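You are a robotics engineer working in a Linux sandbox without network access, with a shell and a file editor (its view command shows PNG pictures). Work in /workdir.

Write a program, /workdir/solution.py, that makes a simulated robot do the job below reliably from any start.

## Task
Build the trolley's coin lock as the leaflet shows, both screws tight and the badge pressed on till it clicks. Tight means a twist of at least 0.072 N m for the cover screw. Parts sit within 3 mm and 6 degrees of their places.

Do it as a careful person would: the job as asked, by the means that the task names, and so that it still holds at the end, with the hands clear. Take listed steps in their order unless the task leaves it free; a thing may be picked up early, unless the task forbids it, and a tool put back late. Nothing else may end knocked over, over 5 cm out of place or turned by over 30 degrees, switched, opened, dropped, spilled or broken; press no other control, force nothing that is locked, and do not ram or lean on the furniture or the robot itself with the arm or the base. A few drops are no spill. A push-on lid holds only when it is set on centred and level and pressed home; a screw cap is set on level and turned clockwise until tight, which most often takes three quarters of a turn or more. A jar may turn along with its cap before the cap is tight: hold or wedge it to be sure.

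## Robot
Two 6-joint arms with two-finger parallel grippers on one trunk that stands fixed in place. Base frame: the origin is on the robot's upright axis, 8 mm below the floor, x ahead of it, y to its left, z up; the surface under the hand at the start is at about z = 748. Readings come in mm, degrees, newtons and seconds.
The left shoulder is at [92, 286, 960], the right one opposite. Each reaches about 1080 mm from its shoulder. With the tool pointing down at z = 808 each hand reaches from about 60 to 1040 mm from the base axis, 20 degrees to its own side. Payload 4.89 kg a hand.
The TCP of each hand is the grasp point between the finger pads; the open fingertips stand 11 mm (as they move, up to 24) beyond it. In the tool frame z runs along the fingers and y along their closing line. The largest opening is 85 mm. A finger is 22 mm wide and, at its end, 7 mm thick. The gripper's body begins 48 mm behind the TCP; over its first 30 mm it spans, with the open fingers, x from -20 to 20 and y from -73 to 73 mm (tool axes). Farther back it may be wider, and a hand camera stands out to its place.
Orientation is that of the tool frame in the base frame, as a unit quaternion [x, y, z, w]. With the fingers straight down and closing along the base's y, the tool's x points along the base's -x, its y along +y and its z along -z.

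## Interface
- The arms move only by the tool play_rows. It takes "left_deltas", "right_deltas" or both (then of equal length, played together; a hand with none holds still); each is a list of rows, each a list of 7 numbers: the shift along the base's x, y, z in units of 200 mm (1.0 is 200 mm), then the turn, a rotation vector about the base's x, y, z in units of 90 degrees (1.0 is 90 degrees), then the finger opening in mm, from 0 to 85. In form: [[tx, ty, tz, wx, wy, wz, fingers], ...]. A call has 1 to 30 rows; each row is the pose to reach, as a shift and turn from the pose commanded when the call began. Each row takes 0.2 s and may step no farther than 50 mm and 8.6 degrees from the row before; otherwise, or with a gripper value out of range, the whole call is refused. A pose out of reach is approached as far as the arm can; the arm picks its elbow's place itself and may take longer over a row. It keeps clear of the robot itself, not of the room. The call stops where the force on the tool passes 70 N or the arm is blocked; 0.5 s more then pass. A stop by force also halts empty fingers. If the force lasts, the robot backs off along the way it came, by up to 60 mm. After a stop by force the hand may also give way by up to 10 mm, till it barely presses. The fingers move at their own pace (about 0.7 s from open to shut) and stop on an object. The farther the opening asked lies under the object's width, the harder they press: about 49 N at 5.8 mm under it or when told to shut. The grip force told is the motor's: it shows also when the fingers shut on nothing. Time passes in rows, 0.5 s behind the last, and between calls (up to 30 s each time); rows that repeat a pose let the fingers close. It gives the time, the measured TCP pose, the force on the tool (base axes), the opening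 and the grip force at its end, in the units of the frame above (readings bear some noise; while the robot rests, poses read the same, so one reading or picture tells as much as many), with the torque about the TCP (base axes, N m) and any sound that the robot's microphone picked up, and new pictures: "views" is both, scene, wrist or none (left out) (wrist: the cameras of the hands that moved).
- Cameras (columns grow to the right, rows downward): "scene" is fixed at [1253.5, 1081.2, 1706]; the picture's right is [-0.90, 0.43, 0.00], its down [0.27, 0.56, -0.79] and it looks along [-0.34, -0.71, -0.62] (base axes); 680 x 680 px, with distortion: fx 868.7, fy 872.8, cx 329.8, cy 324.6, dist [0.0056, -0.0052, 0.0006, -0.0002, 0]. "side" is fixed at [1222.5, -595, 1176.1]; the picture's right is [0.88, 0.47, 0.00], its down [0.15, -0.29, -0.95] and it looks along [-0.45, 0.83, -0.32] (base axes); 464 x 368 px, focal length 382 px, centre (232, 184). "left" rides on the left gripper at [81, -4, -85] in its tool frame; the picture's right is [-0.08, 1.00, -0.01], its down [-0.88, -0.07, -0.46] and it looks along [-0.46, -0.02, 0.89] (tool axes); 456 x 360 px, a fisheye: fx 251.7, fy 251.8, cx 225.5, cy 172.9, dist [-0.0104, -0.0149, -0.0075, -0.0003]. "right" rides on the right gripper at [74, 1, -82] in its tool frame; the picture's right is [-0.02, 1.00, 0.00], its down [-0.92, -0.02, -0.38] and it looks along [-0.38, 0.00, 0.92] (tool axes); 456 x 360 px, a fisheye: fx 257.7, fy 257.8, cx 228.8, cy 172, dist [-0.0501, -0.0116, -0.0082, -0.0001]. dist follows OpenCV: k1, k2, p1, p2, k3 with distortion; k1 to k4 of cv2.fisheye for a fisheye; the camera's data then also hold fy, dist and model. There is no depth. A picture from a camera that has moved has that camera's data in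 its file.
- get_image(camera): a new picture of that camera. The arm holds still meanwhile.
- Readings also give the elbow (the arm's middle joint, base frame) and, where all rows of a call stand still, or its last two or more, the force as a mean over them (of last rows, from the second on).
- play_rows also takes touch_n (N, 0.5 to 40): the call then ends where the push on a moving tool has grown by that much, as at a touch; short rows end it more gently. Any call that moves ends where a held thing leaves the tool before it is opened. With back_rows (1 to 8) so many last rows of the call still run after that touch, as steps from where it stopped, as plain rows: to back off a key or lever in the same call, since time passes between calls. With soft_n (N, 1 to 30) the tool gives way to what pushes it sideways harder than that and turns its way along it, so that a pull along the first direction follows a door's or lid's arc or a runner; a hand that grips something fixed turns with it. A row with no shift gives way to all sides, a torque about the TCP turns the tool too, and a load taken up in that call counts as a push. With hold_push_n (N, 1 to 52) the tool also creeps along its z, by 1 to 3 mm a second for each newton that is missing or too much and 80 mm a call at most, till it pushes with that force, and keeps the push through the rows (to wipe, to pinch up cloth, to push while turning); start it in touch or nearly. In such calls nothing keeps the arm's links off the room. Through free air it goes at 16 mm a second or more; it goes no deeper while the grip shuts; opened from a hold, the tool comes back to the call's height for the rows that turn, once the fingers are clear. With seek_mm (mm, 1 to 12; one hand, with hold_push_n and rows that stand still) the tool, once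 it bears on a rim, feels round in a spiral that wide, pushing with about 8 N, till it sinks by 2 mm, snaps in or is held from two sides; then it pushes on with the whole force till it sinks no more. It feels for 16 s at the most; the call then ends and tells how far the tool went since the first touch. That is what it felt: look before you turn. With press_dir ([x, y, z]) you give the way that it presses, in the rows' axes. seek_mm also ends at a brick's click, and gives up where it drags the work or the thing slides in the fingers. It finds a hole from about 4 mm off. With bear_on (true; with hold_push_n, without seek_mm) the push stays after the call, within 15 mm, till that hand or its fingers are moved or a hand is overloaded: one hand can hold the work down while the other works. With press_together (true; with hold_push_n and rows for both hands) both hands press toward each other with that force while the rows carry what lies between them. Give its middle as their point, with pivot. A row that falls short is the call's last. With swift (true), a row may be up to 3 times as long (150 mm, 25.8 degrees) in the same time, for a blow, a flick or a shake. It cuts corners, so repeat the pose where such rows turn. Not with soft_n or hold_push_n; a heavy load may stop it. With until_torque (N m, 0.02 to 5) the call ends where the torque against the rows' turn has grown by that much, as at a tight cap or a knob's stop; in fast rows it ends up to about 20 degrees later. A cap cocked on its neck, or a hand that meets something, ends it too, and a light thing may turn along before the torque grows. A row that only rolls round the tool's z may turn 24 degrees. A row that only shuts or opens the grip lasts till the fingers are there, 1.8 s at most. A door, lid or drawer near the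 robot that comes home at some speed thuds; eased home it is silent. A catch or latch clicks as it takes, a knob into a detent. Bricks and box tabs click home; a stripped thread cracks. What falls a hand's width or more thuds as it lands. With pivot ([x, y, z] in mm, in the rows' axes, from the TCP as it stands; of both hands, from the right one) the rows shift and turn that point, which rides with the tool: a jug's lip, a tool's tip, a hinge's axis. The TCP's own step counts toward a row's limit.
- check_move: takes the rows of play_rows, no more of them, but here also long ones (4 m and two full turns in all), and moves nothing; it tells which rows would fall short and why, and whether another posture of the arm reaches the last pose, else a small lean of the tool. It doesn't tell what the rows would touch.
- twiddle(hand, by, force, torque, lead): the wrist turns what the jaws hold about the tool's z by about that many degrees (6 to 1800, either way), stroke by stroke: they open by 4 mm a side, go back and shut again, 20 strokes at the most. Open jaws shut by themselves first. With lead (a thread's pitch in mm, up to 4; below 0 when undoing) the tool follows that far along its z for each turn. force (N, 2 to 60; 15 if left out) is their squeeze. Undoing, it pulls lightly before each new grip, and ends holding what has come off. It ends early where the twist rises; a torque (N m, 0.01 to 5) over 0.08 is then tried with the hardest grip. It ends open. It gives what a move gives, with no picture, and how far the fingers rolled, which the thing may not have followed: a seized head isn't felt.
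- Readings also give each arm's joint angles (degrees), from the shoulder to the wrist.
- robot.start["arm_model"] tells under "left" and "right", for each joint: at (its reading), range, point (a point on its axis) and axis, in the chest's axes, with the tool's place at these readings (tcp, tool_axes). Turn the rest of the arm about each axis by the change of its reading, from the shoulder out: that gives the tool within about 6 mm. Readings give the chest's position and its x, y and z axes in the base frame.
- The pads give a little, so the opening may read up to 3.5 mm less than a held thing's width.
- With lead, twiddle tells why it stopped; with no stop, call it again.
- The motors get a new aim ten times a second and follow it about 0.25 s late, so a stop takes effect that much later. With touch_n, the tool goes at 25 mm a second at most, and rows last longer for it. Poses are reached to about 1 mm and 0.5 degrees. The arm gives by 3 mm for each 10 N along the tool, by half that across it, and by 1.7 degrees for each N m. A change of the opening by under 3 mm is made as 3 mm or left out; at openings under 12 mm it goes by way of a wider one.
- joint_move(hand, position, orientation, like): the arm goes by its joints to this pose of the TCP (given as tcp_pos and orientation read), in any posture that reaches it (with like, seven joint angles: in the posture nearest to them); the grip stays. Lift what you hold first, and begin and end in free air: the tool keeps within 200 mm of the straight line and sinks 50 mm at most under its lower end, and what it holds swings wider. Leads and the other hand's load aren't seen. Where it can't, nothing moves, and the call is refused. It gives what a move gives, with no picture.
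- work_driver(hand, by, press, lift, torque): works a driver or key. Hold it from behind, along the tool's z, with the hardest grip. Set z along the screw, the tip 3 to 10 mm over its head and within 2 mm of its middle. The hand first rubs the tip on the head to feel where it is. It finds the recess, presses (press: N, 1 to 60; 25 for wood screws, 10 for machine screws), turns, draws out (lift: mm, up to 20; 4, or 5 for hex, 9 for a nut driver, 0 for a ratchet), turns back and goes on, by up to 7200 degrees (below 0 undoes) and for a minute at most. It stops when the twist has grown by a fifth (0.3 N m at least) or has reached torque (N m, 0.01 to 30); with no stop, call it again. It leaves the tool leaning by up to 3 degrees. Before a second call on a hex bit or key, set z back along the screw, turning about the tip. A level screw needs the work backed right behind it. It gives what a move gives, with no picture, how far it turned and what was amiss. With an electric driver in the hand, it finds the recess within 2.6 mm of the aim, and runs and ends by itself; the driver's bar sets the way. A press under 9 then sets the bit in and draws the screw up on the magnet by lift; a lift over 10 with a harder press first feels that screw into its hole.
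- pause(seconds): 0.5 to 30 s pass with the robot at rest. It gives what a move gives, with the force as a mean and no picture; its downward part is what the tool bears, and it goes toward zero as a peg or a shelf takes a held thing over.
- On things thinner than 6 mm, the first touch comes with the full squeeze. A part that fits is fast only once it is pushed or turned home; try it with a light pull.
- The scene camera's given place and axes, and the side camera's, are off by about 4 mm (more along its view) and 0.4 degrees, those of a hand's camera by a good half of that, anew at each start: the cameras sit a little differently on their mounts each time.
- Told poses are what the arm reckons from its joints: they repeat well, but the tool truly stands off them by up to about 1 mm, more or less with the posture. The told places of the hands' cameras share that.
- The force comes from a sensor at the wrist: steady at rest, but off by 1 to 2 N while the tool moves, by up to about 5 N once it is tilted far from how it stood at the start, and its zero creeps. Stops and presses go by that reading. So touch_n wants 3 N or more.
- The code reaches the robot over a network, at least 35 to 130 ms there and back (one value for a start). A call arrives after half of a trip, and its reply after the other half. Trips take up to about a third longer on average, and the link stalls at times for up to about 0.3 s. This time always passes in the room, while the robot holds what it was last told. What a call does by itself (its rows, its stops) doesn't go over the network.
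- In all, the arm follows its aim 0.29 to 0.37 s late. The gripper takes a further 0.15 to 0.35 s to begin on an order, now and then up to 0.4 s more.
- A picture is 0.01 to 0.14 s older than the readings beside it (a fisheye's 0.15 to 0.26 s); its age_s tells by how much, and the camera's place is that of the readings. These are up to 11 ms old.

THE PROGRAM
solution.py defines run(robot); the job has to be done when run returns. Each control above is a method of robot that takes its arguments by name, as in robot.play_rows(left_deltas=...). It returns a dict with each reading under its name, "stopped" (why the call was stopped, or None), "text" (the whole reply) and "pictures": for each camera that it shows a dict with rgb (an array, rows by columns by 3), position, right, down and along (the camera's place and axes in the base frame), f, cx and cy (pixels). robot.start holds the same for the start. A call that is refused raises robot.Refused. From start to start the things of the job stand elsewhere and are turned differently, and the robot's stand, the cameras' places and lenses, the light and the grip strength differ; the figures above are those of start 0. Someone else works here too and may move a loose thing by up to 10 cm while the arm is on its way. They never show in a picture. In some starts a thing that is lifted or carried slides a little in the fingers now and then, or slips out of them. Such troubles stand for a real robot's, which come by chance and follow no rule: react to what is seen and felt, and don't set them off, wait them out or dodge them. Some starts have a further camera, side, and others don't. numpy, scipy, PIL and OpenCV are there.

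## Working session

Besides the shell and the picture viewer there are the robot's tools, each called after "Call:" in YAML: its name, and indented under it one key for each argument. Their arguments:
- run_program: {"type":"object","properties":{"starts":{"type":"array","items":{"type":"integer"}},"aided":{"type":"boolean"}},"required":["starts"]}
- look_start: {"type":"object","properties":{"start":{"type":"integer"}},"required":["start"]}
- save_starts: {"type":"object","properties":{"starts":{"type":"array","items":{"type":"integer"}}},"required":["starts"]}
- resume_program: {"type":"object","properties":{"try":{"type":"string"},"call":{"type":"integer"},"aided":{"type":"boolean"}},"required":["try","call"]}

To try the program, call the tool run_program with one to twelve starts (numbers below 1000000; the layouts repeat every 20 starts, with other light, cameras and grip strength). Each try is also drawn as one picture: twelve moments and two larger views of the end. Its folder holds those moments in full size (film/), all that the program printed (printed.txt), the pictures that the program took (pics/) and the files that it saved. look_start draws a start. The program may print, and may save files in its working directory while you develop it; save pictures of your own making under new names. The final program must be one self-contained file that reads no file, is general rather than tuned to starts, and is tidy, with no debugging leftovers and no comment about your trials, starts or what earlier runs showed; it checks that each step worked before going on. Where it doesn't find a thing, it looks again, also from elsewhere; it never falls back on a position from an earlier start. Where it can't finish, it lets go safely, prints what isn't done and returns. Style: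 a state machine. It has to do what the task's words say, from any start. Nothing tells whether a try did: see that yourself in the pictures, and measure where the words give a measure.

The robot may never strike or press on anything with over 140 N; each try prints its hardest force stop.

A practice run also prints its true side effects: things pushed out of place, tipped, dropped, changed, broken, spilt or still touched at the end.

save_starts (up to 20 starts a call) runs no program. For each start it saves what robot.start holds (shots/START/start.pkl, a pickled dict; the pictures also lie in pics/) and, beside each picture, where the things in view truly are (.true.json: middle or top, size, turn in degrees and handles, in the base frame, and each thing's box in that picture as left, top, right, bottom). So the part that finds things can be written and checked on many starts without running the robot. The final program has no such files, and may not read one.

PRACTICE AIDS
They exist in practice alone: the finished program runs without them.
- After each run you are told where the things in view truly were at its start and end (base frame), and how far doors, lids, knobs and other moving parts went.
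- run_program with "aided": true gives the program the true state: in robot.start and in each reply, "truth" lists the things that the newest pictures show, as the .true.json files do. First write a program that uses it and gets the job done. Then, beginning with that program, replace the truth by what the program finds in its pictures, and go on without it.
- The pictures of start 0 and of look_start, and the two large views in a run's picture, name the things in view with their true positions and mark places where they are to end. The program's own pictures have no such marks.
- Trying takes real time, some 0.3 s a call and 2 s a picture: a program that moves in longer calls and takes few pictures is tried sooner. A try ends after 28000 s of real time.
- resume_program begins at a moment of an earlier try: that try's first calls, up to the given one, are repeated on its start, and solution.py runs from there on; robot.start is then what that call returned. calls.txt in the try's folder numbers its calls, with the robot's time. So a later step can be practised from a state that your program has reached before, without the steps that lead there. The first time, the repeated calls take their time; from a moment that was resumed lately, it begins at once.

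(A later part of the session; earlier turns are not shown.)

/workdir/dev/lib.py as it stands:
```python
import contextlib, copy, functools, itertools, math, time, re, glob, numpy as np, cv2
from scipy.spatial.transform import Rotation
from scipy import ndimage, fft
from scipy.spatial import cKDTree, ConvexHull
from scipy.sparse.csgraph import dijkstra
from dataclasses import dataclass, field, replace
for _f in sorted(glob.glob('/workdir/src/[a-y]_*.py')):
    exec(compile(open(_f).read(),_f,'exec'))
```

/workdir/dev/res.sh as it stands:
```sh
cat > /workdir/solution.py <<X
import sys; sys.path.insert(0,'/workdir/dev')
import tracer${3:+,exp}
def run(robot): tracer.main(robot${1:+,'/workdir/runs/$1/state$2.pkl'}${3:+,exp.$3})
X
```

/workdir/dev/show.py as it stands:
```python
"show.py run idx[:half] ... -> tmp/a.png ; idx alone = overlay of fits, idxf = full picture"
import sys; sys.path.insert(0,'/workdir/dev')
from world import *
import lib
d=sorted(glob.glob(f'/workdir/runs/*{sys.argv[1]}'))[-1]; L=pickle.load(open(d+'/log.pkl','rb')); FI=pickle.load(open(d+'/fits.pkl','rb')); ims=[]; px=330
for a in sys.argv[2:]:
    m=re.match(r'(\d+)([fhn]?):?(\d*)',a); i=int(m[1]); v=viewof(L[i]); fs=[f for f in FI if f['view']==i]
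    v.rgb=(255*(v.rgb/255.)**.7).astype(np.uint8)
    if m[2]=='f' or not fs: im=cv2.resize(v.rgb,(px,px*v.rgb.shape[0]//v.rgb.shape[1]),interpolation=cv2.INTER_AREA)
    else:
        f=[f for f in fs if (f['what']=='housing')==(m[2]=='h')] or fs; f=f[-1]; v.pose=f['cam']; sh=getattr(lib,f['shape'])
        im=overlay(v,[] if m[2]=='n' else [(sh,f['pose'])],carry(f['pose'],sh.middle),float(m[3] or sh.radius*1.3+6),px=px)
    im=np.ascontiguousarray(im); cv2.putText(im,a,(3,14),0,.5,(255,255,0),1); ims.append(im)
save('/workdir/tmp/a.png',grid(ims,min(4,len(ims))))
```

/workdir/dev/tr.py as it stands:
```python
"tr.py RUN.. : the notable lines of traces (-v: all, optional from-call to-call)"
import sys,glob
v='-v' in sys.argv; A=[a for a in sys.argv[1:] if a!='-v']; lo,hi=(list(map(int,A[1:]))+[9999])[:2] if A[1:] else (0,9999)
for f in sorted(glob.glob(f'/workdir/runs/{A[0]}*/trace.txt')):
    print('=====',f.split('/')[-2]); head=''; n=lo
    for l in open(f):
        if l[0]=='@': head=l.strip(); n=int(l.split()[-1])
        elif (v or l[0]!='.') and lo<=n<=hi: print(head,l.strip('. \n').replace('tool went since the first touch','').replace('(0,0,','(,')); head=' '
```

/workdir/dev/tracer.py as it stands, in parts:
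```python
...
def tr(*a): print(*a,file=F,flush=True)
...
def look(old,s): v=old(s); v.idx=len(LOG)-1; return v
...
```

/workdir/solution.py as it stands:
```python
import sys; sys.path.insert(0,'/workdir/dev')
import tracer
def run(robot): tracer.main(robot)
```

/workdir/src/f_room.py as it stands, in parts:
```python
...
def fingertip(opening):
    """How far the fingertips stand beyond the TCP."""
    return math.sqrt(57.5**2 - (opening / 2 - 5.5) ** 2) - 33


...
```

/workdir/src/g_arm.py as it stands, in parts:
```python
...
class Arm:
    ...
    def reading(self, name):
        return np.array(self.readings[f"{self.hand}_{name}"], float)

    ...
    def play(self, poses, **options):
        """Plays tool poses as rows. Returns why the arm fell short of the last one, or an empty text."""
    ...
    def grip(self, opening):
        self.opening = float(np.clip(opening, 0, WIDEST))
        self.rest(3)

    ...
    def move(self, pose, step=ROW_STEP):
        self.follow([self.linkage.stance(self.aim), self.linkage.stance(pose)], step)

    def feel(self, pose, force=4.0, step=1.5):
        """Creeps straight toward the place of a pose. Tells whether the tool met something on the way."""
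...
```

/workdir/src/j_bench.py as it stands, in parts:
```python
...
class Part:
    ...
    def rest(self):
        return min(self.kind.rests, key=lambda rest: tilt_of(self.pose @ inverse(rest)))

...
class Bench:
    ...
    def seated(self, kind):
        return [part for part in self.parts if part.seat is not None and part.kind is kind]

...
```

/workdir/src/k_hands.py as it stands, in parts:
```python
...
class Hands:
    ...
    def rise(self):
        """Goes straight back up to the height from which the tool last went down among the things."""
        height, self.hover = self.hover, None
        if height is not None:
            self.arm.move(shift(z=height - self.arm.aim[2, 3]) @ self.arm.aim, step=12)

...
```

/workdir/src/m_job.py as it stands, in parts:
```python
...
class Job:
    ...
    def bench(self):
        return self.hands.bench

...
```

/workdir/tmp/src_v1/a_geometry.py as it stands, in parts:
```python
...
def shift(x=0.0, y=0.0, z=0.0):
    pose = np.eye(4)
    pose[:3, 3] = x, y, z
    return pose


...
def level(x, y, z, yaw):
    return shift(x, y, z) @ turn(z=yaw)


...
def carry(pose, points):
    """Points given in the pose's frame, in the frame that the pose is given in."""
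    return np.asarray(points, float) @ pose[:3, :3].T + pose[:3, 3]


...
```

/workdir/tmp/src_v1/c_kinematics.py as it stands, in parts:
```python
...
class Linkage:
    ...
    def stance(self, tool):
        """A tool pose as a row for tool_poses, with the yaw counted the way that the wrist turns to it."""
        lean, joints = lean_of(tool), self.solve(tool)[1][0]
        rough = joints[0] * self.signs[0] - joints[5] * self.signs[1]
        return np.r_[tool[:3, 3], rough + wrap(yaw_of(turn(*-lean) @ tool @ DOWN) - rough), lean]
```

```bash
cd /workdir
python dev/tr.py 029 | cut -c1-210 | awk '!seen[$0]++' | grep -v "^  miss\|forearm on something" | head -170
```

```text
===== 029_start60
@seat screw 307 #81 load 0.67 CH (,-2.5)(0.4,-1.5,0.1) true(-0.6,0.4,2.8)y-15t2
  lower (0.1,-0.1,-2.8) F (0.7,-0.3,0.1)
@press_badge  367 TROUBLE the badge didn't click
@press_badge  375 miss 376 (-0.6,0.3,25.3) (0.1,0,-0.5)
  TROUBLE the badge didn't click
@press_badge  385 miss 386 (-0.1,-0.2,25.4) (0.4,0.1,-0.6)
@press_badge  395 miss 396 (0.1,0.1,25.0) (0.6,-0.5,-0.2)
@press_badge  405 miss 406 (0,-0.1,25.4) (0.2,-0.1,-0.4)
@press_badge  415 miss 416 (-0.1,0.1,26.1) (0.3,0.2,-0.4)
@press_badge  425 miss 426 (,25.0) (0.5,0.2,-0.4)
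@press_badge  435 miss 436 (-0.3,-0.4,25.0) (0.4,-0.1,-0.5)
@finish  445 miss 446 (-0.3,-0.1,25.4) (0.5,0.2,-0.6)
  END calls 449 pics 95 t 1000 real 1224
===== 029_start66
@approach slide 58 take right cost 82 [987 -87 771 -97  42  -5] (0, 0, 9) w 37.3/36 F 60.7 closer 0
@set_down slide 68 #24 load 0.88 CH (0,-0.2,-1.0)(0,-0.2,11.8) true(0,0.5,0.5)y-0t0
@seat slide 86 miss 92 (0.3,0.1,-2.0) (-0.3,0.2,0.2)
@seat buffer 108 release (1.3,0.1,-0.7) F (-6.9,2.4,11.8)
@seat pawl 151 lower (0.3,0.6,10.5) F (0.3,0.3,0.4)
  release (0.3,0.6,10.6) F (0.6,0.3,0.7)
@approach drawer 204 take left cost 61 [ 953  -24  772 -170    5  -30] (-8, 0, 10) w 28.1/28 F 52.9 closer 0
@approach screw 286 #76 confirm cover screw 0.54  (0.2,-0.8,0)(-1.2,0.4,0)
@drive badge 317 SLID 322 (-0.4,0.6,2.4) tilt 0 0
@finish  363 miss 364 (0.2,0.1,18.2) (-0.9,1.0,-0.1)
  END calls 366 pics 91 t 834 real 1007
===== 029_start67
@seat screw 284 #77 load 0.72 CH (,-4.2)(-0.2,-4.7,0.1) true(-1.1,-0.5,4.4)y-15t0
  lower (1.2,0.1,20.2) F (0.1,0.6,0.7)
  release (1.1,0.1,20.2) F (-0.2,0.4,0.5)
@inspect screw 291 #79 sits False 0.30 0.51 (2.3,-1.1,-7.8)(-1.4,-6.4,0.1) true(-11.8,2.6,11.9)y-18t78
  TROUBLE the cover screw doesn't sit in its place
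@plan screw 294 TROUBLE there is no way to take the cover screw
@seek_part screw 294 rummage [80, 81, 82] 0.61@[699 -58 734]/85 0.45@[704   0 734]/85 0.32@[718 -75 800]/80 true(73.7,-7.6,85.0)y72t78
@approach screw 300 #83 confirm cover screw 0.09 GONE (-0.2,4.7,1.4)(2.6,0.2,0.1)
  search screw MISSING
@seek_part screw 303 rummage [84, 85, 86] 0.49@[772 -65 818]/82 0.41@[ 778 -171  734]/85 0.33@[758 -15 800]/80 true(1.0,-0.6,1.0)y-12t78
  rummage [87, 88, 89] 0.43@[772 -66 818]/82 0.31@[812 -20 814]/69 0.30@[779 -82 819]/91 true(0.7,0.2,1.0)y-12t78
  rummage [90, 91, 92] 0.25@[ 727 -158  747]/2 0.23@[ 792 -164  748]/2 0.12@[ 774 -170  748]/2 true(46.1,92.5,71.5)y-20t78
  rummage [93, 94, 95] 0.39@[874  71 748]/0 0.35@[878  87 748]/1 0.31@[874  80 748]/0 true(-85.6,-100.5,58.4)y-55t0
@approach screw 328 take right cost 94 [756 -60 844 162  -9 -29] (0, 0, 31.5) w 9.2/8.7 F 46.4 closer 0
@seat screw 339 #98 load 0.53 CH (,-4.1)(-2.2,1.0,0) true(0.2,-0.3,4.7)y-30t8
  #98 housing 0.83 (0.5,1.7,0.3)
  lower (-0.3,-0.5,7.5) F (2.5,-1.3,-0.2)
  release (-0.4,-0.5,7.5) F (1.9,-1.4,-0.2)
@inspect screw 347 #100 sits False 0.09 0.22 (,0) true(-0.4,40.0,-1.6)y-75t0
@seek_part screw 350 rummage [101, 102, 103] 0.61@[ 822 -124  735]/85 0.38@[813   9 830]/5 0.34@[799 -88 821]/94 true(0.4,1.1,-0.5)y-1t85
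@approach screw 356 take right cost 153 [ 819 -116  758  -70   34   12] (0, 0, 31.5) w 8.8/8.7 F 44.9 closer 0
@set_down screw 367 #106 load 0.73 CH (-0.1,0.1,-4.2)(0.4,0.6,1.8) true(-0.4,-0.1,4.2)y-1t85
@approach badge 430 take left cost 100 [1019  202  758  107  -40  -12] (0, 0, 7) w 24.4/24 F 45.1 closer 0
@finish  478 miss 479 (0,-0.2,26.4) (2.2,-0.3,-0.5)
  END calls 481 pics 128 t 1092 real 1327
===== 029_start70
@seat plate 191 > stopped in row 11 (left hand): the held thing left the tool
  SLID 192 (-40.9,83.0,101.0) tilt 0 0
  TROUBLE what the left hand held slipped out
@seek_part plate 192 rummage [53, 54, 55] 0.85@[841  85 744]/2 0.48@[840  86 743]/157 0.41@[840  84 743]/155 true(0.2,0,-0.5)y-0t0
@approach plate 198 > stopped in row 8 (left hand): the held thing left the tool
  take left cost 19 [838  85 769  -4   1  12] (-15, 0, 7) w 0.0/2 F 26.8 closer 0
@seek_part plate 208 rummage [58, 59, 60] 0.91@[841  84 744]/1 0.62@[840  84 743]/151 0.56@[840  85 743]/151 true(0.3,-0.2,-0.4)y0t0
@approach screw 276 > stopped in row 8 (left hand): the held thing left the tool
  take left cost 0 [897  84 793  -7   0   0] (0, 0, 31.5) w 1.9/8.7 F 0.0 closer 0
@seek_part screw 286 rummage [78, 79, 80] 0.24@[904 170 756]/0 0.22@[895 169 757]/1 0.20@[896 177 757]/1 true(-6.8,-85.9,2.6)y60t0
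  rummage [81, 82, 83] 0.28@[897 178 757]/2 0.24@[891 183 757]/0 0.13@[890 176 757]/0 true(0,-93.8,2.2)y23t0
  rummage [84, 85, 86] 0.22@[901  96 757]/0 0.19@[874  29 757]/1 0.19@[750  60 757]/1 true(-3.6,-11.9,2.4)y52t0
  rummage [87, 88, 89] 0.23@[881  29 757]/1 0.19@[882  58 757]/3 0.03@[877  15 757]/2 true(11.0,9.5,2.4)y5t0
  rummage [90, 91, 92] 0.61@[898  84 757]/0 0.32@[ 790 -160  757]/1 0.30@[ 753 -115  822]/101 true(-1.1,0.1,2.3)y-2t0
@seat screw 327 lower (0.2,-0.5,22.2) F (-0.2,-0.5,0.6)
  lower (0.2,-0.1,22.2) F (-0.3,-0.1,0.3)
@finish  420 miss 421 (0.2,0.2,17.3) (-0.5,-1.0,-0.2)
  END calls 423 pics 114 t 934 real 1140
===== 029_start72
@seat slide 90 > stopped in row 12 (right hand): the held thing left the tool
  SLID 91 (-13.6,4.3,72.6) tilt 0 0
  TROUBLE what the right hand held slipped out
@seek_part slide 91 rummage [28, 29, 30] 0.79@[ 925 -147  746]/1 0.50@[ 917 -154  746]/1 0.50@[ 933 -140  746]/2 true(0.1,0.1,0.4)y0t0
@approach pawl 160 take right cost 3 [ 839 -153  765  -68    0    0] (-12, 7.5, 8) w 48.5/36 F 0.0 closer 0
  TROUBLE the pawl wasn't gripped
@approach pawl 171 #48 confirm pawl 0.16 GONE (-22.9,1.4,0)(,179.3)
  search pawl[ 775 -161]-156/0
@approach drawer 233 take right cost 177 [1005  -94  768 -140   35  -42] (5, 0, 11.5) w 29.3/28 F 77.7 closer 0
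@set_down drawer 244 #66 load 0.61 CH (-0.8,-0.4,1.9)(-0.1,2.5,-5.3) true(-1.2,-0.6,-1.9)y-0t1
@seat drawer 263 release (-0.3,-0.3,0.1) F (6.6,4.3,8.2)
@drive badge 349 SLID 354 (0.2,-0.4,3.0) tilt 1 0
@stow_driver badge 361 lower (-0.4,-0.8,54.0) F (0,0.4,-2.9)
  release (-0.4,-0.8,54.0) F (-0.3,0.4,-2.9)
@finish  394 miss 395 (0,-0.3,11.2) (-0.2,1.7,-0.1)
  END calls 397 pics 99 t 954 real 1119
===== 029_start76
@seat drawer 190 release (-1.2,0.5,-0.2) F (10.3,6.5,5.5)
@seat screw 254 #69 load 0.46 CH (,-6.5)(0.9,-9.3,-0.1) true(-1.8,0.3,5.0)y30t1
  lower (0.4,0,18.5) F (0.1,0.9,0.8)
  release (0.3,0,18.5) F (0.1,0.4,1.5)
@drive badge 281 > stopped: the bit climbs out: the screw is home, or wants a harder push
  TROUBLE the screw didn't come tight (the bit climbs out: the screw is home, or wants a harder push)
@drive badge 288 SLID 289 (-0.7,0.2,2.5) tilt 0 4
  > heard: click, click
  > stopped: it turns freely and follows no thread
@finish  327 miss 328 (0.3,0,29.1) (0,0.5,-0.5)
  END calls 330 pics 84 t 811 real 1008
===== 029_start81
@approach anchor 38 take right cost 83 [1016  -38  763  -10   -7  -41] (0, 0, 9) w 16.9/16 F 50.7 closer 0
@set_down anchor 49 #19 load 0.63 CH (0,0.2,-0.9)(-0.2,-1.7,-3.7) true(2.0,-0.5,0.1)y-1t1
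@set_down pawl 189 #52 load 0.82 CH (,0.2)(0.1,5.0,-2.8) true(1.1,0.3,-1.0)y0t3
@seat pawl 208 > stopped in row 12 (left hand): the held thing left the tool
  SLID 209 (4.1,-24.5,67.1) tilt 0 0
@seek_part pawl 209 rummage [56, 57, 58] 0.83@[806  60 740]/1 0.54@[804  60 740]/89 0.50@[807  59 739]/90 true(0.2,0.3,0.4)y-0t0
@seat pawl 244 #65 load 0.76 CH (0.1,0.9,1.4)(-0.3,-2.1,6.6) true(0,1.0,0.2)y-0t0
@approach plate 275 #73 confirm guide plate 0.05 GONE (-25.1,2.5,0)(,-179.3)
@seek_part plate 281 rummage [74, 75, 76] 0.86@[820 -85 740]/1 0.49@[819 -84 740]/156 0.47@[819 -84 740]/151 true(-0.1,0.4,-0.4)y-0t0
@seat cover 356 #93 housing 0.48 (,0)
@seat screw 395 #103 load 0.70 CH (,0.4)(-2.8,1.2,-5.8) true(0.2,0,-1.0)y-15t1
@drive badge 416 SLID 421 (-1.0,0.4,2.3) tilt 0 1
@finish  460 miss 461 (0.2,0,10.4) (0.4,0,-1.1)
  END calls 464 pics 117 t 1062 real 1264
===== 029_start83
@seat buffer 110 #33 load 0.41  (0,-0.1,0.8)(-0.1,2.0,-6.0) true(0.2,-0.3,0.2)y0t1
@seat buffer 129 #38 load 0.47 CH (0,0.1,0.9)(0.1,10.4,-0.4) true(1.5,-0.4,1.2)y0t1
@approach drawer 198 take right cost 132 [ 982  -26  772 -129   42  -34] (-8, 0, 10) w 28.1/28 F 59.4 closer 0
@set_down drawer 209 > the right forearm leant on something, up to 36 N
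  > the right forearm leant on something, up to 66 N
  > the right forearm leant on something, up to 61 N
  > stopped in row 4 (right hand): the arm was blocked
  TROUBLE the right arm was stopped (stopped in row 4 (right hand): the arm was blocked; the commanded pose is now the measured one)
@set_down drawer 213 > the right forearm leant on something, up to 7 N
  > the right forearm leant on something, up to 33 N
@set_down drawer 215 > the right forearm leant on something, up to 30 N
  > the right forearm leant on something, up to 48 N
  > the right forearm leant on something, up to 81 N
@set_down drawer 219 > the right forearm leant on something, up to 34 N
  > the right forearm leant on something, up to 51 N
@set_down drawer 222 > the right forearm leant on something, up to 12 N
  > the right forearm leant on something, up to 53 N
@set_down drawer 225 > the right forearm leant on something, up to 9 N
  > the right forearm leant on something, up to 15 N
  > the right forearm leant on something, up to 23 N
  #61 load 0.51 CH (0,-0.2,-2.3)(0,5.5,0.7) true(-5.3,-0.7,3.5)y1t0
  > the right forearm leant on something, up to 72 N
@set_down drawer 230 > the right forearm leant on something, up to 12 N
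  > the right forearm leant on something, up to 26 N
  > the right forearm leant on something, up to 44 N
@set_down drawer 234 > the right forearm leant on something, up to 10 N
  > the right forearm leant on something, up to 8 N
  > the right forearm leant on something, up to 60 N
@give_up drawer 238 > the right forearm leant on something, up to 7 N
@finish drawer 245 END calls 247 pics 65 t 514 real 650
===== 029_start84
@approach pawl 124 > stopped in row 7 (right hand): the held thing left the tool
  take right cost 0 [ 886 -165  762  -67    0    0] (-12, 7.5, 8) w 33.1/36 F 0.3 closer 0
@seek_part pawl 135 rummage [39, 40, 41] 0.77@[ 889 -171  740]/1 0.42@[ 889 -170  740]/90 0.41@[ 889 -170  739]/89 true(-0.2,-0.8,1.1)y-0t0
@seat drawer 210 > stopped in row 7 (right hand): the held thing left the tool
  SLID 211 (-12.0,150.0,85.2) tilt 0 0
@seek_part drawer 211 rummage [59, 60, 61] 0.86@[ 783 -243  743]/0 0.47@[ 783 -244  746]/178 0.39@[ 806 -242  743]/1 true(-1.1,0.1,-0.5)y0t0
@approach cover 239 miss 250 (0.7,-2.0,-1.0) (-4.9,-3.4,3.5)
@set_down cover 252 miss 253 (0.6,2.9,-2.4) (0.6,0.3,0)
@approach screw 303 #82 confirm cover screw 0.54  (0.4,1.6,0)(3.9,-1.4,0.1)
@seat screw 313 #83 load 0.61 CH (0,-0.2,-0.3)(1.3,-3.8,0.1) true(1.4,0.6,-0.9)y65t2
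@drive badge 339 miss 343 (-2.0,-0.3,0.1) (0.8,0.8,-1.0)
@approach badge 355 take left cost 140 [1019  243  764  103  -53  -12] (0, 0, 8.5) w 24.3/24 F 44.6 closer 0
@set_down badge 366 #94 load 0.80 CH (-1.0,0.6,2.0)(0,-2.5,-0.3) true(-1.0,0.5,-2.1)y-1t0
  SLID 372 (-2.4,0.2,1.4) tilt 0 0
@seat badge 388 SLID 391 (-0.9,0.6,2.4) tilt 0 0
  release (-0.8,0.8,4.0) F (1.5,-0.3,0.6)
@finish  404 miss 405 (0.2,-0.2,18.3) (0.5,0.2,0.1)
  END calls 407 pics 101 t 985 real 1198
===== 029_start85
@approach plate 159 take right cost 0 [ 909 -223  774  169    0    0] (-15, 0, 7) w 14.0/2 F 0.1 closer 0
  TROUBLE the guide plate wasn't gripped
@approach plate 171 #49 confirm guide plate 0.01 GONE (-21.8,2.5,0)(,-179.6)
  search plate[ 967 -206]-15/0
```

```bash
cd /workdir && for s in 85 88 89; do python dev/tr.py 029_start$s 175 9999| cut -c1-210 | awk '!seen[$0]++' | grep -v "^  miss\|forearm on something" | head -24; done; python dev/tr.py 029_start60 -v 340 376 | cut -c1-200
```

```text
===== 029_start85
@seat screw 285 #76 load 0.70 CH (0,0.1,-4.7)(1.2,-4.5,0) true(-1.6,-0.9,3.2)y-15t0
  lower (0.5,0.6,19.9) F (,0.7)
  release (0.4,0.6,19.9) F (-0.3,0,0.9)
@inspect screw 292 #78 sits False 0.19 0.30 (,0) true(0,41.6,-1.2)y-16t0
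  TROUBLE the cover screw doesn't sit in its place
@seek_part screw 295 rummage [79, 80, 81] 0.69@[696  85 749]/85 0.55@[670  77 824]/87 0.51@[671  74 824]/89 true(-0.5,0.7,-1.2)y-18t85
@approach screw 301 miss 307 (-1.5,0.8,-2.0) (-1.7,-3.9,2.6)
  take left cost 194 [ 707   91  773 -124   10   -7] (0, 0, 31.5) w 37.4/8.7 F 0.0 closer 0
  TROUBLE the fingers met something beside the cover screw
@approach screw 309 take left cost 194 [ 708   91  773 -124   10   -7] (0, 0, 31.5) w 9.8/8.7 F 38.3 closer 0
@set_down screw 320 #86 load 0.53 CH (0,-0.2,1.2)(-4.8,-1.8,-15.8) true(1.2,-4.7,-0.7)y-33t86
  #87 confirm cover screw 0.39 GONE (0.1,-3.4,0.4)(-1.4,-0.4,-0.2)
  search screw[796 -28]38/85
@approach screw 330 > the right forearm leant on something, up to 64 N
@approach screw 333 > the right forearm leant on something, up to 52 N
@approach screw 334 > the right forearm leant on something, up to 65 N
@approach screw 335 > the right forearm leant on something, up to 99 N
@approach screw 336 > the right forearm leant on something, up to 83 N
@approach screw 337 > the right forearm leant on something, up to 38 N
@finish screw 338 > the right forearm leant on something, up to 12 N
  END calls 340 pics 88 t 758 real 938
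===== 029_start88
@drive badge 305 SLID 311 (-0.1,0.4,2.9) tilt 1 0
@finish  344 miss 345 (0.1,0.2,10.2) (0,0.5,0)
  END calls 347 pics 92 t 776 real 956
===== 029_start89
@stow_driver badge 287 lower (-0.4,0.3,52.0) F (-0.9,-0.5,-2.6)
  release (-0.3,0.4,51.4) F (-0.7,-0.6,-3.8)
@finish  320 miss 321 (-0.5,-0.1,10.7) (-0.7,-0.1,0)
  END calls 324 pics 83 t 741 real 928
===== 029_start60
@stow_driver badge 340 #89 load 0.66  (-0.4,0,2.4)(0,1.4,0) true(2.0,-0.3,-2.0)y79tNone
  lower (-1.2,-0.6,2.3) F (-0.8,-0.1,-2.1)
@approach badge 347 take left cost 0 [ 912  429  775 -140    0    0] (0, 0, 8.5) w 33.9/34 F 81.6 closer 0
@seat badge 358 #92 load 0.88  (-0.1,0,0.4)(0.1,-1.0,-0.5) true(-0.3,0.2,1.1)y-0t0
  #92 housing 0.75 (0,0.1,0.4)
  lower (0.2,-0.1,1.5) F (0.2,-0.4,0.8)
@inspect badge 364 #94 housing 0.72 (0.4,0,0.3)
  #94 sits True 0.92 (,0) true(-0.7,0.2,2.0)y-1t0
@press_badge  367 TROUBLE the badge didn't click
@press_badge  375 miss 376 (-0.6,0.3,25.3) (0.1,0,-0.5)
  TROUBLE the badge didn't click
```

```bash
cd /workdir && python dev/show.py 029_start67 77 77n && cp tmp/a.png tmp/b.png && python dev/show.py 029_start85 76 76n && python -c "
import cv2,numpy as np
cv2.imwrite('/workdir/tmp/a.png',np.hstack([cv2.imread('/workdir/tmp/b.png'),cv2.imread('/workdir/tmp/a.png')]))"; python dev/tr.py 029_start76 -v 254 296 | cut -c1-220
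```

```text
===== 029_start76
@seat screw 254 #69 load 0.46 CH (,-6.5)(0.9,-9.3,-0.1) true(-1.8,0.3,5.0)y30t1
  #69 housing 0.82 (-0.3,0.2,0.2)
  lower (0.4,0,18.5) F (0.1,0.9,0.8)
  release (0.3,0,18.5) F (0.1,0.4,1.5)
@inspect screw 261 #71 housing 0.75 (0.2,0.1,0.1)
  #71 sits True 0.78 (,0) true(0.1,0.3,-1.2)y28t0
@fetch_driver badge 264 take left cost 33 [789 254 934  -8   0   0] (0, 0, 185) w 45.5/45 F 54.8 closer 0
  #74 load 0.68  (-0.7,0,1.2)(0.1,0.5,-0.7) true(-0.3,0,-0.5)y-82tNone
@drive badge 275 #75 load 0.69  (-0.6,0.2,0.5)(0,0.2,0.9) true(-0.2,0.5,0.4)y-90tNone
  #75 housing 0.76 (-0.2,-0.5,0)
  > heard: click
  > turned: 0.0
  > stopped: the twist has grown
@drive badge 281 miss 282 (1.0,-0.4,-1.0) (0,0.8,-1.9)
  #76 load 0.70  (-0.5,0,-0.3)(0.2,0.3,0.1) true(-0.3,0.8,0)y-90tNone
  #76 housing 0.76 (-0.2,0.3,-0.1)
  > turned: 0.0
  > stopped: the bit climbs out: the screw is home, or wants a harder push
  TROUBLE the screw didn't come tight (the bit climbs out: the screw is home, or wants a harder push)
@drive badge 288 SLID 289 (-0.7,0.2,2.5) tilt 0 4
  #77 load 0.72  (-0.5,0.1,-0.8)(0.2,0.4,0) true(0.1,0.2,-0.3)y-90tNone
  #77 housing 0.76 (0.1,0.2,-0.1)
  > heard: click, click
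  > turned: 0.0
  > stopped: it turns freely and follows no thread
@stow_driver badge 294 #78 load 0.67  (-0.5,0,0.4)(0.3,0.8,0) true(0.2,0.6,-2.5)y-82tNone
  lower (-0.5,-0.4,1.6) F (-0.3,0.5,0.1)
```

View /workdir/tmp/a.png

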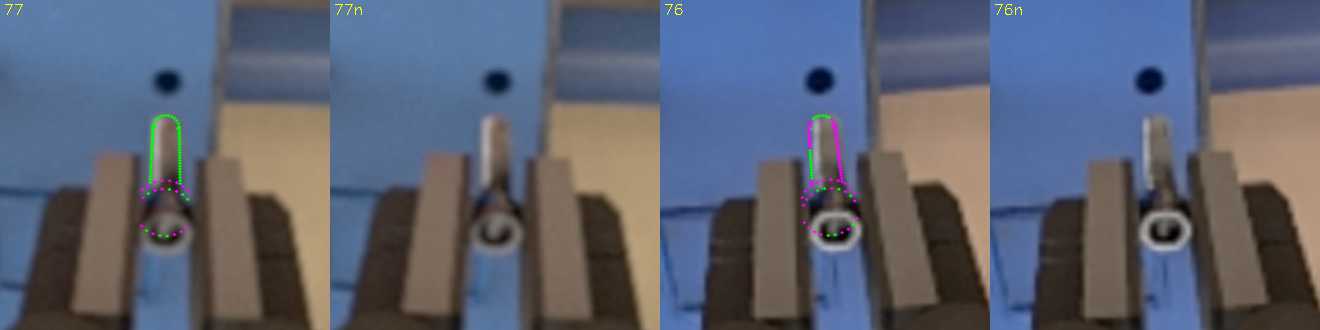

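```bash
cd /workdir && python dev/show.py 029_start85 83n:22 85n:22 86n:22 78n:60 && cp tmp/a.png tmp/b.png && python dev/show.py 029_start67 105n:22 105:22 106n:22 73n:12 && python -c "
import cv2,numpy as np
cv2.imwrite('/workdir/tmp/a.png',np.vstack([cv2.imread('/workdir/tmp/b.png'),cv2.imread('/workdir/tmp/a.png')]))"; for f in runs/02*/trace.txt; do awk -v f=$f '/^@?[a-z]/{h=$0} /SLID/{print f,h,$0}' $f; done | grep -v drive | cut -c6-150
```

```text
022_start45/trace.txt plan coin badge call 278 t 613   SLID 292 (-1.5,1.3,1.0) tilt 0 1
023_start63/trace.txt plan chain anchor call 56 t 133   SLID 66 (-0.4,-0.4,2.2) tilt 0 1
023_start63/trace.txt set_down coin drawer call 210 t 445   SLID 212 (-0.2,0.6,-0.6) tilt 0 61
023_start63/trace.txt set_down coin drawer call 210 t 445   SLID 213 (-0.7,-0.7,0.7) tilt 61 11
023_start63/trace.txt set_down coin drawer call 210 t 445   SLID 214 (-0.2,-0.6,0) tilt 11 0
023_start63/trace.txt set_down coin drawer call 210 t 445   SLID 215 (3.3,-4.8,12.2) tilt 0 8
023_start63/trace.txt plan cover screw call 275 t 608   SLID 289 (0.4,-0.8,-2.4) tilt 1 1
023_start64/trace.txt plan locking slide call 56 t 133   SLID 66 (0.4,0.3,0.6) tilt 0 3
023_start64/trace.txt plan cover screw call 237 t 513   SLID 251 (-3.2,1.4,0.3) tilt 1 15
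023_start64/trace.txt recover cover screw call 251 t 553   SLID 256 (-12.0,-0.7,-11.1) tilt 15 85
023_start64/trace.txt set_down coin badge call 314 t 742   SLID 316 (0.3,-0.5,-0.7) tilt 0 66
023_start64/trace.txt set_down coin badge call 314 t 742   SLID 317 (-1.4,0,-0.2) tilt 66 48
023_start64/trace.txt set_down coin badge call 314 t 742   SLID 318 (0.2,0,-0.5) tilt 48 0
023_start64/trace.txt plan coin badge call 324 t 770   SLID 334 (0.7,-1.5,-0.7) tilt 0 17
023_start64/trace.txt plan coin badge call 324 t 770   SLID 335 (0.1,0.9,0.5) tilt 17 0
023_start66/trace.txt set_down locking slide call 67 t 160   SLID 69 (0.6,-1.1,1.3) tilt 1 75
023_start66/trace.txt set_down locking slide call 67 t 160   SLID 70 (-0.8,2.0,-0.2) tilt 75 13
023_start66/trace.txt set_down locking slide call 67 t 160   SLID 71 (-0.1,-0.4,0.3) tilt 13 3
023_start66/trace.txt plan pawl call 152 t 365   SLID 167 (-5.5,-9.0,-1.7) tilt 0 5
023_start66/trace.txt plan pawl call 169 t 411   SLID 184 (-0.9,0.6,-3.3) tilt 0 33
023_start66/trace.txt recover pawl call 184 t 459   SLID 190 (0.4,-0.5,-0.2) tilt 33 20
024_start63/trace.txt picked (-1.4,0.6,39.9)(-1.3,-0.8,-67.1) 723.6   SLID 294 (0.2,0.7,2.1) tilt 1 0
027_start42/trace.txt @seat plate 171   SLID 172 (-0.1,0.4,0.8) tilt 0 11
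027_start42/trace.txt @seat plate 171   SLID 173 (0,-0.6,-0.9) tilt 11 1
027_start42/trace.txt @seat screw 233   SLID 237 (-0.5,-0.1,-0.8) tilt 3 0
027_start66/trace.txt @seat pawl 163   SLID 164 (-4.4,4.1,37.7) tilt 0 72
027_start79/trace.txt @seat slide 71   SLID 72 (0.2,0,-0.1) tilt 0 16
027_start79/trace.txt @seat slide 71   SLID 73 (0.5,-0.6,1.0) tilt 16 2
027_start79/trace.txt @seat pawl 208   SLID 209 (1.3,0.3,-0.5) tilt 0 11
027_start79/trace.txt @seat pawl 208   SLID 210 (-0.7,-0.5,0.1) tilt 11 0
028_start75/trace.txt @seat buffer 137   SLID 138 (-81.0,2.9,47.7) tilt 2 0
029_start70/trace.txt @seat plate 191   SLID 192 (-40.9,83.0,101.0) tilt 0 0
029_start72/trace.txt @seat slide 90   SLID 91 (-13.6,4.3,72.6) tilt 0 0
029_start81/trace.txt @seat pawl 208   SLID 209 (4.1,-24.5,67.1) tilt 0 0
029_start84/trace.txt @seat drawer 210   SLID 211 (-12.0,150.0,85.2) tilt 0 0
029_start84/trace.txt @set_down badge 366   SLID 372 (-2.4,0.2,1.4) tilt 0 0
029_start84/trace.txt @seat badge 388   SLID 391 (-0.9,0.6,2.4) tilt 0 0
```

View /workdir/tmp/a.png

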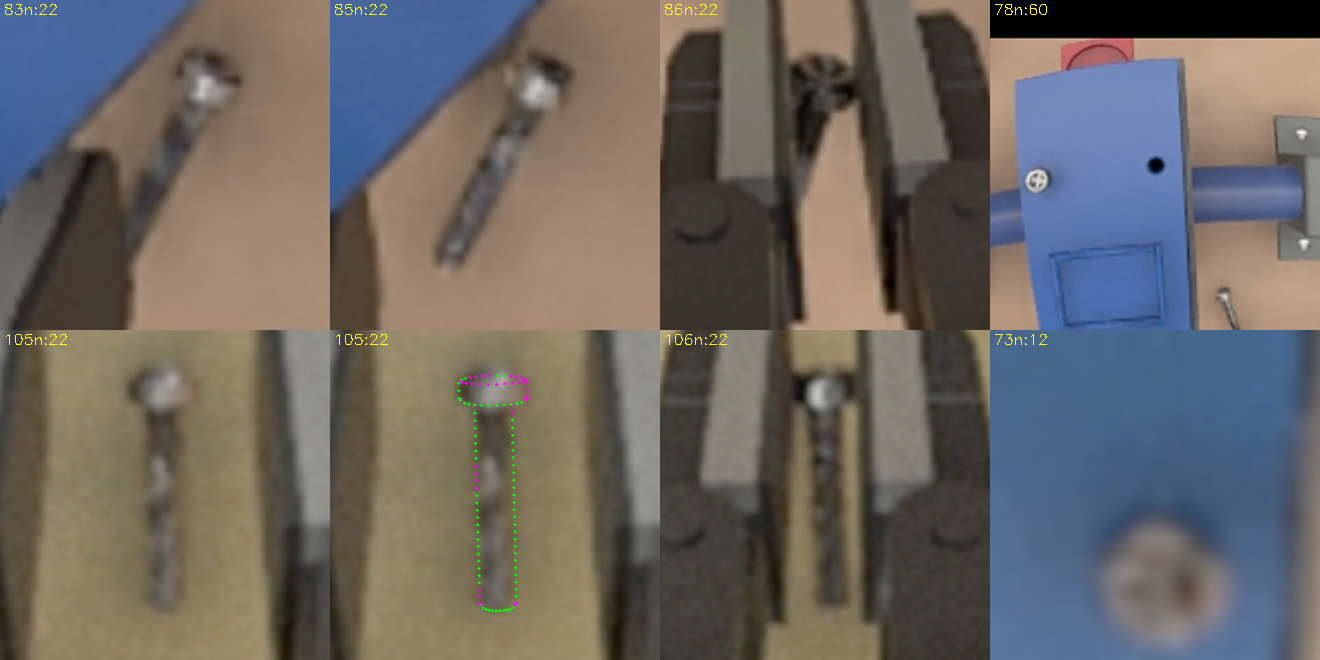

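```bash
cd /workdir && ls runs/029_start60/state* runs/029_start72/state* | tr '\n' ' ' | sed 's/runs.029_start//g'; cat > dev/exp.py <<'E'
from tracer import *
def tz(n): return [(np.round(t['centre'],1).tolist(),t.get('yaw'),t.get('tilt')) for t in LAST['truth'] if t['name']==n]
def badge(j):
    hands,arm,badge=j.hands,j.hands.arm,j.bench.seated(COIN_BADGE)[0]
    hands.rise(); arm.grip(0)
    top = carry(j.bench.housing @ badge.seat, [0, 0, BADGE.high[2] + fingertip(0)])
    tool = level(*top, arm.linkage.stance(arm.aim)[3]) @ DOWN
    hands.go(shift(z=HOVER) @ tool); arm.look(); tr(tz('coin badge'),tz('lock cover'))
    arm.move(shift(z=8) @ tool, step=12); arm.feel(shift(z=-5) @ tool); tr('touch',(arm.tool-tool)[:3,3],arm.reading('force'),tz('coin badge'))
    for force in (20,35,52,52):
        arm.rest(8,hold_push_n=force); tr(force,(arm.tool-tool)[:3,3],arm.reading('force'),tz('coin badge'),tz('lock cover'),[l for l in LAST['text'].split('\n') if not re.match('left_|right_|chest|time',l)])
    arm.look()
E
sh dev/res.sh 029_start60 367 badge
```

```text
60/state105.pkl 60/state115.pkl 60/state126.pkl 60/state135.pkl 60/state145.pkl 60/state154.pkl 60/state165.pkl 60/state174.pkl 60/state185.pkl 60/state194.pkl 60/state205.pkl 60/state214.pkl 60/state226.pkl 60/state237.pkl 60/state248.pkl 60/state256.pkl 60/state267.pkl 60/state278.pkl 60/state288.pkl 60/state297.pkl 60/state307.pkl 60/state316.pkl 60/state328.pkl 60/state334.pkl 60/state340.pkl 60/state347.pkl 60/state358.pkl 60/state367.pkl 60/state375.pkl 60/state38.pkl 60/state385.pkl 60/state395.pkl 60/state405.pkl 60/state415.pkl 60/state425.pkl 60/state435.pkl 60/state49.pkl 60/state57.pkl 60/state67.pkl 60/state76.pkl 60/state87.pkl 60/state95.pkl 72/state107.pkl 72/state118.pkl 72/state130.pkl 72/state140.pkl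 72/state150.pkl 72/state160.pkl 72/state171.pkl 72/state174.pkl 72/state183.pkl 72/state193.pkl 72/state204.pkl 72/state213.pkl 72/state224.pkl 72/state233.pkl 72/state244.pkl 72/state252.pkl 72/state263.pkl 72/state274.pkl 72/state287.pkl 72/state298.pkl 72/state309.pkl 72/state318.pkl 72/state328.pkl 72/state337.pkl 72/state349.pkl 72/state355.pkl 72/state361.pkl 72/state369.pkl 72/state38.pkl 72/state380.pkl 72/state389.pkl 72/state49.pkl 72/state57.pkl 72/state68.pkl 72/state77.pkl 72/state90.pkl 72/state91.pkl 72/state97.pkl 
```

Call:
resume_program:
  try: "029_start60"
  call: 367
  aided: true

```text
start 60: the program ran to its end; ended at 851 s after 10 calls; force stops 0; side effects: lock badge is still touched; picture: runs/030_start60/film.png
truly, at the start (base frame, mm): coin drawer middle [959.0, 123.0, 755.0], turned 57.0 degrees; locking slide middle [974.0, 72.0, 755.0], turned 84.0 degrees; chain anchor middle [937.0, -58.0, 755.0], turned 61.0 degrees; pawl buffer middle [827.0, 401.0, 759.0], turned 100.0 degrees; pawl middle [882.0, 110.0, 753.0], turned 105.0 degrees; pawl buffer middle [819.0, 445.0, 759.0], turned 100.0 degrees; pawl middle [724.0, 0.0, 753.0], turned 93.0 degrees; guide plate middle [834.0, -32.0, 753.0], turned 130.0 degrees; lock cover middle [695.0, 397.0, 762.0], turned 112.0 degrees; cover screw middle [844.0, 313.0, 767.0], turned 100.0 degrees; cover screw middle [835.0, 357.0, 767.0], turned 100.0 degrees; coin badge middle [912.0, 429.0, 753.0], turned 130.0 degrees; electric cross screwdriver middle [659.0, 490.0, 907.0], turned 100.0 degrees; way bar (green end pushed in: it drives in; red: o middle [664.0, 490.0, 856.0], slid to 5.0 (shut -5.0, open 5.0); leaflet middle [561.0, -4.0, 886.0],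 turned 105.0 degrees; cross screwdriver middle [642.0, 573.0, 849.0], turned 100.0 degrees
truly, at the end (base frame, mm): coin drawer middle [798.0, 193.0, 810.0], turned 101.0 degrees; locking slide middle [744.0, 182.0, 810.0], turned -79.0 degrees; chain anchor middle [700.0, 174.0, 810.0], turned 101.0 degrees; pawl middle [739.0, 194.0, 813.0], turned 101.0 degrees; pawl middle [744.0, 170.0, 813.0], turned 100.0 degrees; guide plate middle [741.0, 182.0, 823.0], turned 101.0 degrees; lock cover middle [755.0, 184.0, 822.0], turned 100.0 degrees; cover screw middle [768.0, 207.0, 820.0], turned -22.0 degrees; cover screw middle [776.0, 168.0, 820.0], turned -22.0 degrees; coin badge middle [730.0, 179.0, 839.0], turned 100.0 degrees; leaflet middle [561.0, -4.0, 886.0], turned 105.0 degrees; way bar (green end pushed in: it drives in; red: o middle [661.0, 491.0, 856.0], slid to 5.0 (shut -5.0, open 5.0); electric cross screwdriver middle [655.0, 490.0, 907.0], turned 101.0 degrees; electric cross screwdriver shaft middle [658.0, 490.0, 803.0], turned to -4078.4 degrees (shut 0.0, open 360.0); stock carton middle [585.0, -382.0, 803.0], turned 100.0 degrees; cross screwdriver middle [642.0, 573.0, 849.0], turned 100.0 degrees
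truly, parts that move: way bar (green end pushed in: it drives in; red: o slides from -5 (shut) to 5 (open) mm: 5 at the start, 5 to 5 on the way, 5 at the end; electric cross screwdriver shaft turns from 0 (shut) to 360 (open) degrees: 0 at the start, -4078.4 to 0 on the way, -4078.4 at the end
```

```bash
cd /workdir && cat runs/030*/trace.txt | cut -c1-600
```

```text
[([729.0, 180.0, 839.0], 100.0, 0)] [([755.0, 184.0, 822.0], 100.0, 0)]
touch [-0.4  0.4  1.4] [ 0.2 -0.1  0.8] [([729.0, 180.0, 839.0], 100.0, 0)]
20 [0.2 0.2 1. ] [-3.   0.7 19.9] [([730.0, 180.0, 839.0], 100.0, 0)] [([755.0, 184.0, 822.0], 100.0, 0)] ["left joints allow a turn about the tool's z of: [10.0, -330.0]"]
35 [0.2 0.1 0.8] [-8.5  2.7 34.8] [([730.0, 179.0, 839.0], 100.0, 0)] [([755.0, 184.0, 822.0], 100.0, 0)] ["left joints allow a turn about the tool's z of: [10.0, -330.0]"]
52 [0.  0.1 0.5] [-13.4   4.2  52.9] [([730.0, 179.0, 839.0], 100.0, 1)] [([755.0, 184.0, 822.0], 100.0, 0)] ["left joints allow a turn about the tool's z of: [10.0, -330.0]"]
52 [0.1 0.1 0.6] [-12.6   3.6  51.1] [([730.0, 179.0, 839.0], 100.0, 0)] [([755.0, 184.0, 822.0], 100.0, 0)] ["left joints allow a turn about the tool's z of: [10.0, -330.0]"]
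END calls 377 pics 2 t 851 real 748
```

```bash
cd /workdir && for s in 66 67 70 72 76 81 84 88 89; do echo $s $(grep -A12 "@seat badge" runs/029_start$s/trace.txt | grep -E "heard|sits|lower|press" | cut -c1-70| tr -d '\n'); done; cat > dev/exp.py <<'E'
from tracer import *
def tz(n): return [(np.round(t['centre'],1).tolist(),t.get('yaw'),t.get('tilt'),t.get('foot_top_z')) for t in LAST['truth'] if t['name']==n]
def badge(j):
    hands,arm,badge=j.hands,j.hands.arm,j.bench.seated(COIN_BADGE)[0]
    hands.rise(); arm.grip(0)
    top = carry(j.bench.housing @ badge.seat, [0, 0, BADGE.high[2] + fingertip(0)])
    tool = level(*top, arm.linkage.stance(arm.aim)[3]) @ DOWN
    def say(w): tr(w,(arm.tool-tool)[:3,3],arm.reading('force'),arm.reading('wrist_torque').tolist(),tz('coin badge'))
    hands.go(shift(z=HOVER) @ tool); arm.look(); tr(tz('coin badge'),tz('lock cover'),arm.linkage.stance(tool))
    arm.move(shift(z=8) @ tool, step=12); arm.feel(shift(z=-5) @ tool); say('touch')
    for force in (35,52,52):
        arm.rest(10,hold_push_n=force,soft_n=2); say(force)
    for k in range(4):
        arm.play([shift(z=-1.5)@arm.aim]*3); arm.aim=arm.tool; say('more')
    arm.look()
E
```

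```text
66 . lower (0.2,-0.2,1.9) F (-1.0,0,0.3). #90 sits True 0.90 (0,0,0) true(-0.3,0.3,0.7)y-2t0@press_badge 357. > heard: snap
67 . lower (-0.1,0,1.9) F (1.0,0,1.0). #127 sits True 0.89 (0,0,0) true(0.3,0.2,1.7)y-0t0@press_badge 471. > heard: snap
70 . lower (-0.1,0.8,2.0) F (0.1,-1.1,0.5). #113 sits True 0.89 (0,0,0) true(-0.1,0.4,2.7)y-0t0@press_badge 414. > heard: snap
72 . lower (-0.1,-0.4,1.2) F (1.0,1.4,1.5). #98 sits True 0.90 (0,0,0) true(0.1,-0.9,0.7)y0t0@press_badge 389. > heard: snap
76 . lower (0,0.4,1.9) F (-0.2,-0.2,0.5). #83 sits True 0.91 (0,0,0) true(-0.1,0.3,1.3)y-1t0@press_badge 320. > heard: snap
81 . lower (0.2,0.4,1.1) F (0.1,-0.2,0.3). #116 sits True 0.90 (0,0,0) true(0.6,0.7,1.5)y-0t0@press_badge 455. > heard: snap
84 . lower (0.2,0,3.7) F (0.4,0.4,1.6). #100 sits True 0.89 (0,0,0) true(-0.1,-0.5,2.2)y0t0@press_badge 398. > heard: snap
88 . > heard: snap. lower (-0.1,0,0.7) F (0.3,0,0.5). #91 sits True 0.95 (0,0,0) true(0,-0.6,0.8)y0t0@press_badge 339
89 . lower (-0.1,0,1.2) F (-0.2,-0.4,1.3). #82 sits True 0.89 (0,0,0) true(-0.9,-0.6,1.1)y0t0@press_badge 315. > heard: snap
```

Call:
resume_program:
  try: "029_start60"
  call: 367
  aided: true

```text
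start 60: the program ran to its end; ended at 856 s after 13 calls; force stops 0; side effects: lock badge is still touched; picture: runs/031_start60/film.png
truly, at the start (base frame, mm): coin drawer middle [959.0, 123.0, 755.0], turned 57.0 degrees; locking slide middle [974.0, 72.0, 755.0], turned 84.0 degrees; chain anchor middle [937.0, -58.0, 755.0], turned 61.0 degrees; pawl buffer middle [827.0, 401.0, 759.0], turned 100.0 degrees; pawl middle [882.0, 110.0, 753.0], turned 105.0 degrees; pawl buffer middle [819.0, 445.0, 759.0], turned 100.0 degrees; pawl middle [724.0, 0.0, 753.0], turned 93.0 degrees; guide plate middle [834.0, -32.0, 753.0], turned 130.0 degrees; lock cover middle [695.0, 397.0, 762.0], turned 112.0 degrees; cover screw middle [844.0, 313.0, 767.0], turned 100.0 degrees; cover screw middle [835.0, 357.0, 767.0], turned 100.0 degrees; coin badge middle [912.0, 429.0, 753.0], turned 130.0 degrees; electric cross screwdriver middle [659.0, 490.0, 907.0], turned 100.0 degrees; way bar (green end pushed in: it drives in; red: o middle [664.0, 490.0, 856.0], slid to 5.0 (shut -5.0, open 5.0); leaflet middle [561.0, -4.0, 886.0], turned 105.0 degrees; cross screwdriver middle [642.0, 573.0, 849.0], turned 100.0 degrees
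truly, at the end (base frame, mm): coin drawer middle [798.0, 193.0, 810.0], turned 101.0 degrees; lock cover middle [755.0, 184.0, 822.0], turned 100.0 degrees; cover screw middle [768.0, 207.0, 820.0], turned -22.0 degrees; cover screw middle [776.0, 168.0, 820.0], turned -22.0 degrees; coin badge middle [730.0, 180.0, 838.0], turned 100.0 degrees; leaflet middle [561.0, -4.0, 886.0], turned 105.0 degrees; way bar (green end pushed in: it drives in; red: o middle [661.0, 491.0, 856.0], slid to 5.0 (shut -5.0, open 5.0); electric cross screwdriver middle [655.0, 490.0, 907.0], turned 101.0 degrees; electric cross screwdriver shaft middle [658.0, 490.0, 803.0], turned to -4078.4 degrees (shut 0.0, open 360.0); stock carton middle [585.0, -382.0, 803.0], turned 100.0 degrees; cross screwdriver middle [642.0, 573.0, 849.0], turned 100.0 degrees
truly, parts that move: way bar (green end pushed in: it drives in; red: o slides from -5 (shut) to 5 (open) mm: 5 at the start, 5 to 5 on the way, 5 at the end; electric cross screwdriver shaft turns from 0 (shut) to 360 (open) degrees: -4078.4 at the start, -4078.4 to -4078.4 on the way, -4078.4 at the end
```

```bash
cd /workdir && cat runs/031*/trace.txt | cut -c1-300
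```

```text
[([729.0, 180.0, 839.0], 100.0, 0, [834.0, 845.0])] [([755.0, 184.0, 822.0], 100.0, 0, [808.0, 835.0])] [ 729.7  179.9  866.8 -169.5   -0.     0. ]
touch [-0.3  0.5  1.4] [-0.1  0.   1.5] [-0.03, 0.03, 0.0] [([729.0, 180.0, 839.0], 100.0, 0, [834.0, 845.0])]
35 [0.4 0.2 0.9] [-2.   0.  33.8] [-0.01, 0.14, -0.01] [([730.0, 180.0, 839.0], 100.0, 0, [833.0, 844.0])]
.    > heard: snap
52 [-0.4  0.5 -0.3] [ 1.3  0.1 50.5] [-0.04, 0.12, 0.0] [([730.0, 180.0, 838.0], 100.0, 0, [832.0, 843.0])]
52 [-0.4  0.5 -0.4] [ 0.9  0.2 52.3] [-0.01, 0.14, 0.0] [([730.0, 180.0, 838.0], 100.0, 0, [832.0, 843.0])]
.  miss 376 (0,0,-1.5) (0.4,0.4,54.7)
more [-0.4  0.5 -0.4] [ 0.4  0.4 54.7] [-0.02, 0.16, -0.01] [([730.0, 180.0, 838.0], 100.0, 0, [832.0, 843.0])]
.  miss 377 (0,0,-1.5) (-0.1,0.6,56.6)
more [-0.4  0.5 -0.4] [-0.1  0.6 56.6] [-0.04, 0.18, 0.0] [([730.0, 180.0, 838.0], 100.0, 0, [832.0, 843.0])]
.  miss 378 (0,0,-1.5) (-0.9,0.6,60.8)
more [-0.4  0.5 -0.4] [-0.9  0.6 60.8] [0.01, 0.23, 0.0] [([730.0, 180.0, 838.0], 100.0, 0, [832.0, 843.0])]
.  miss 379 (0,0,-1.5) (-1.6,0.9,62.7)
more [-0.4  0.5 -0.4] [-1.6  0.9 62.7] [0.0, 0.23, 0.0] [([730.0, 180.0, 838.0], 100.0, 0, [832.0, 843.0])]
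END calls 380 pics 2 t 855 real 30
```

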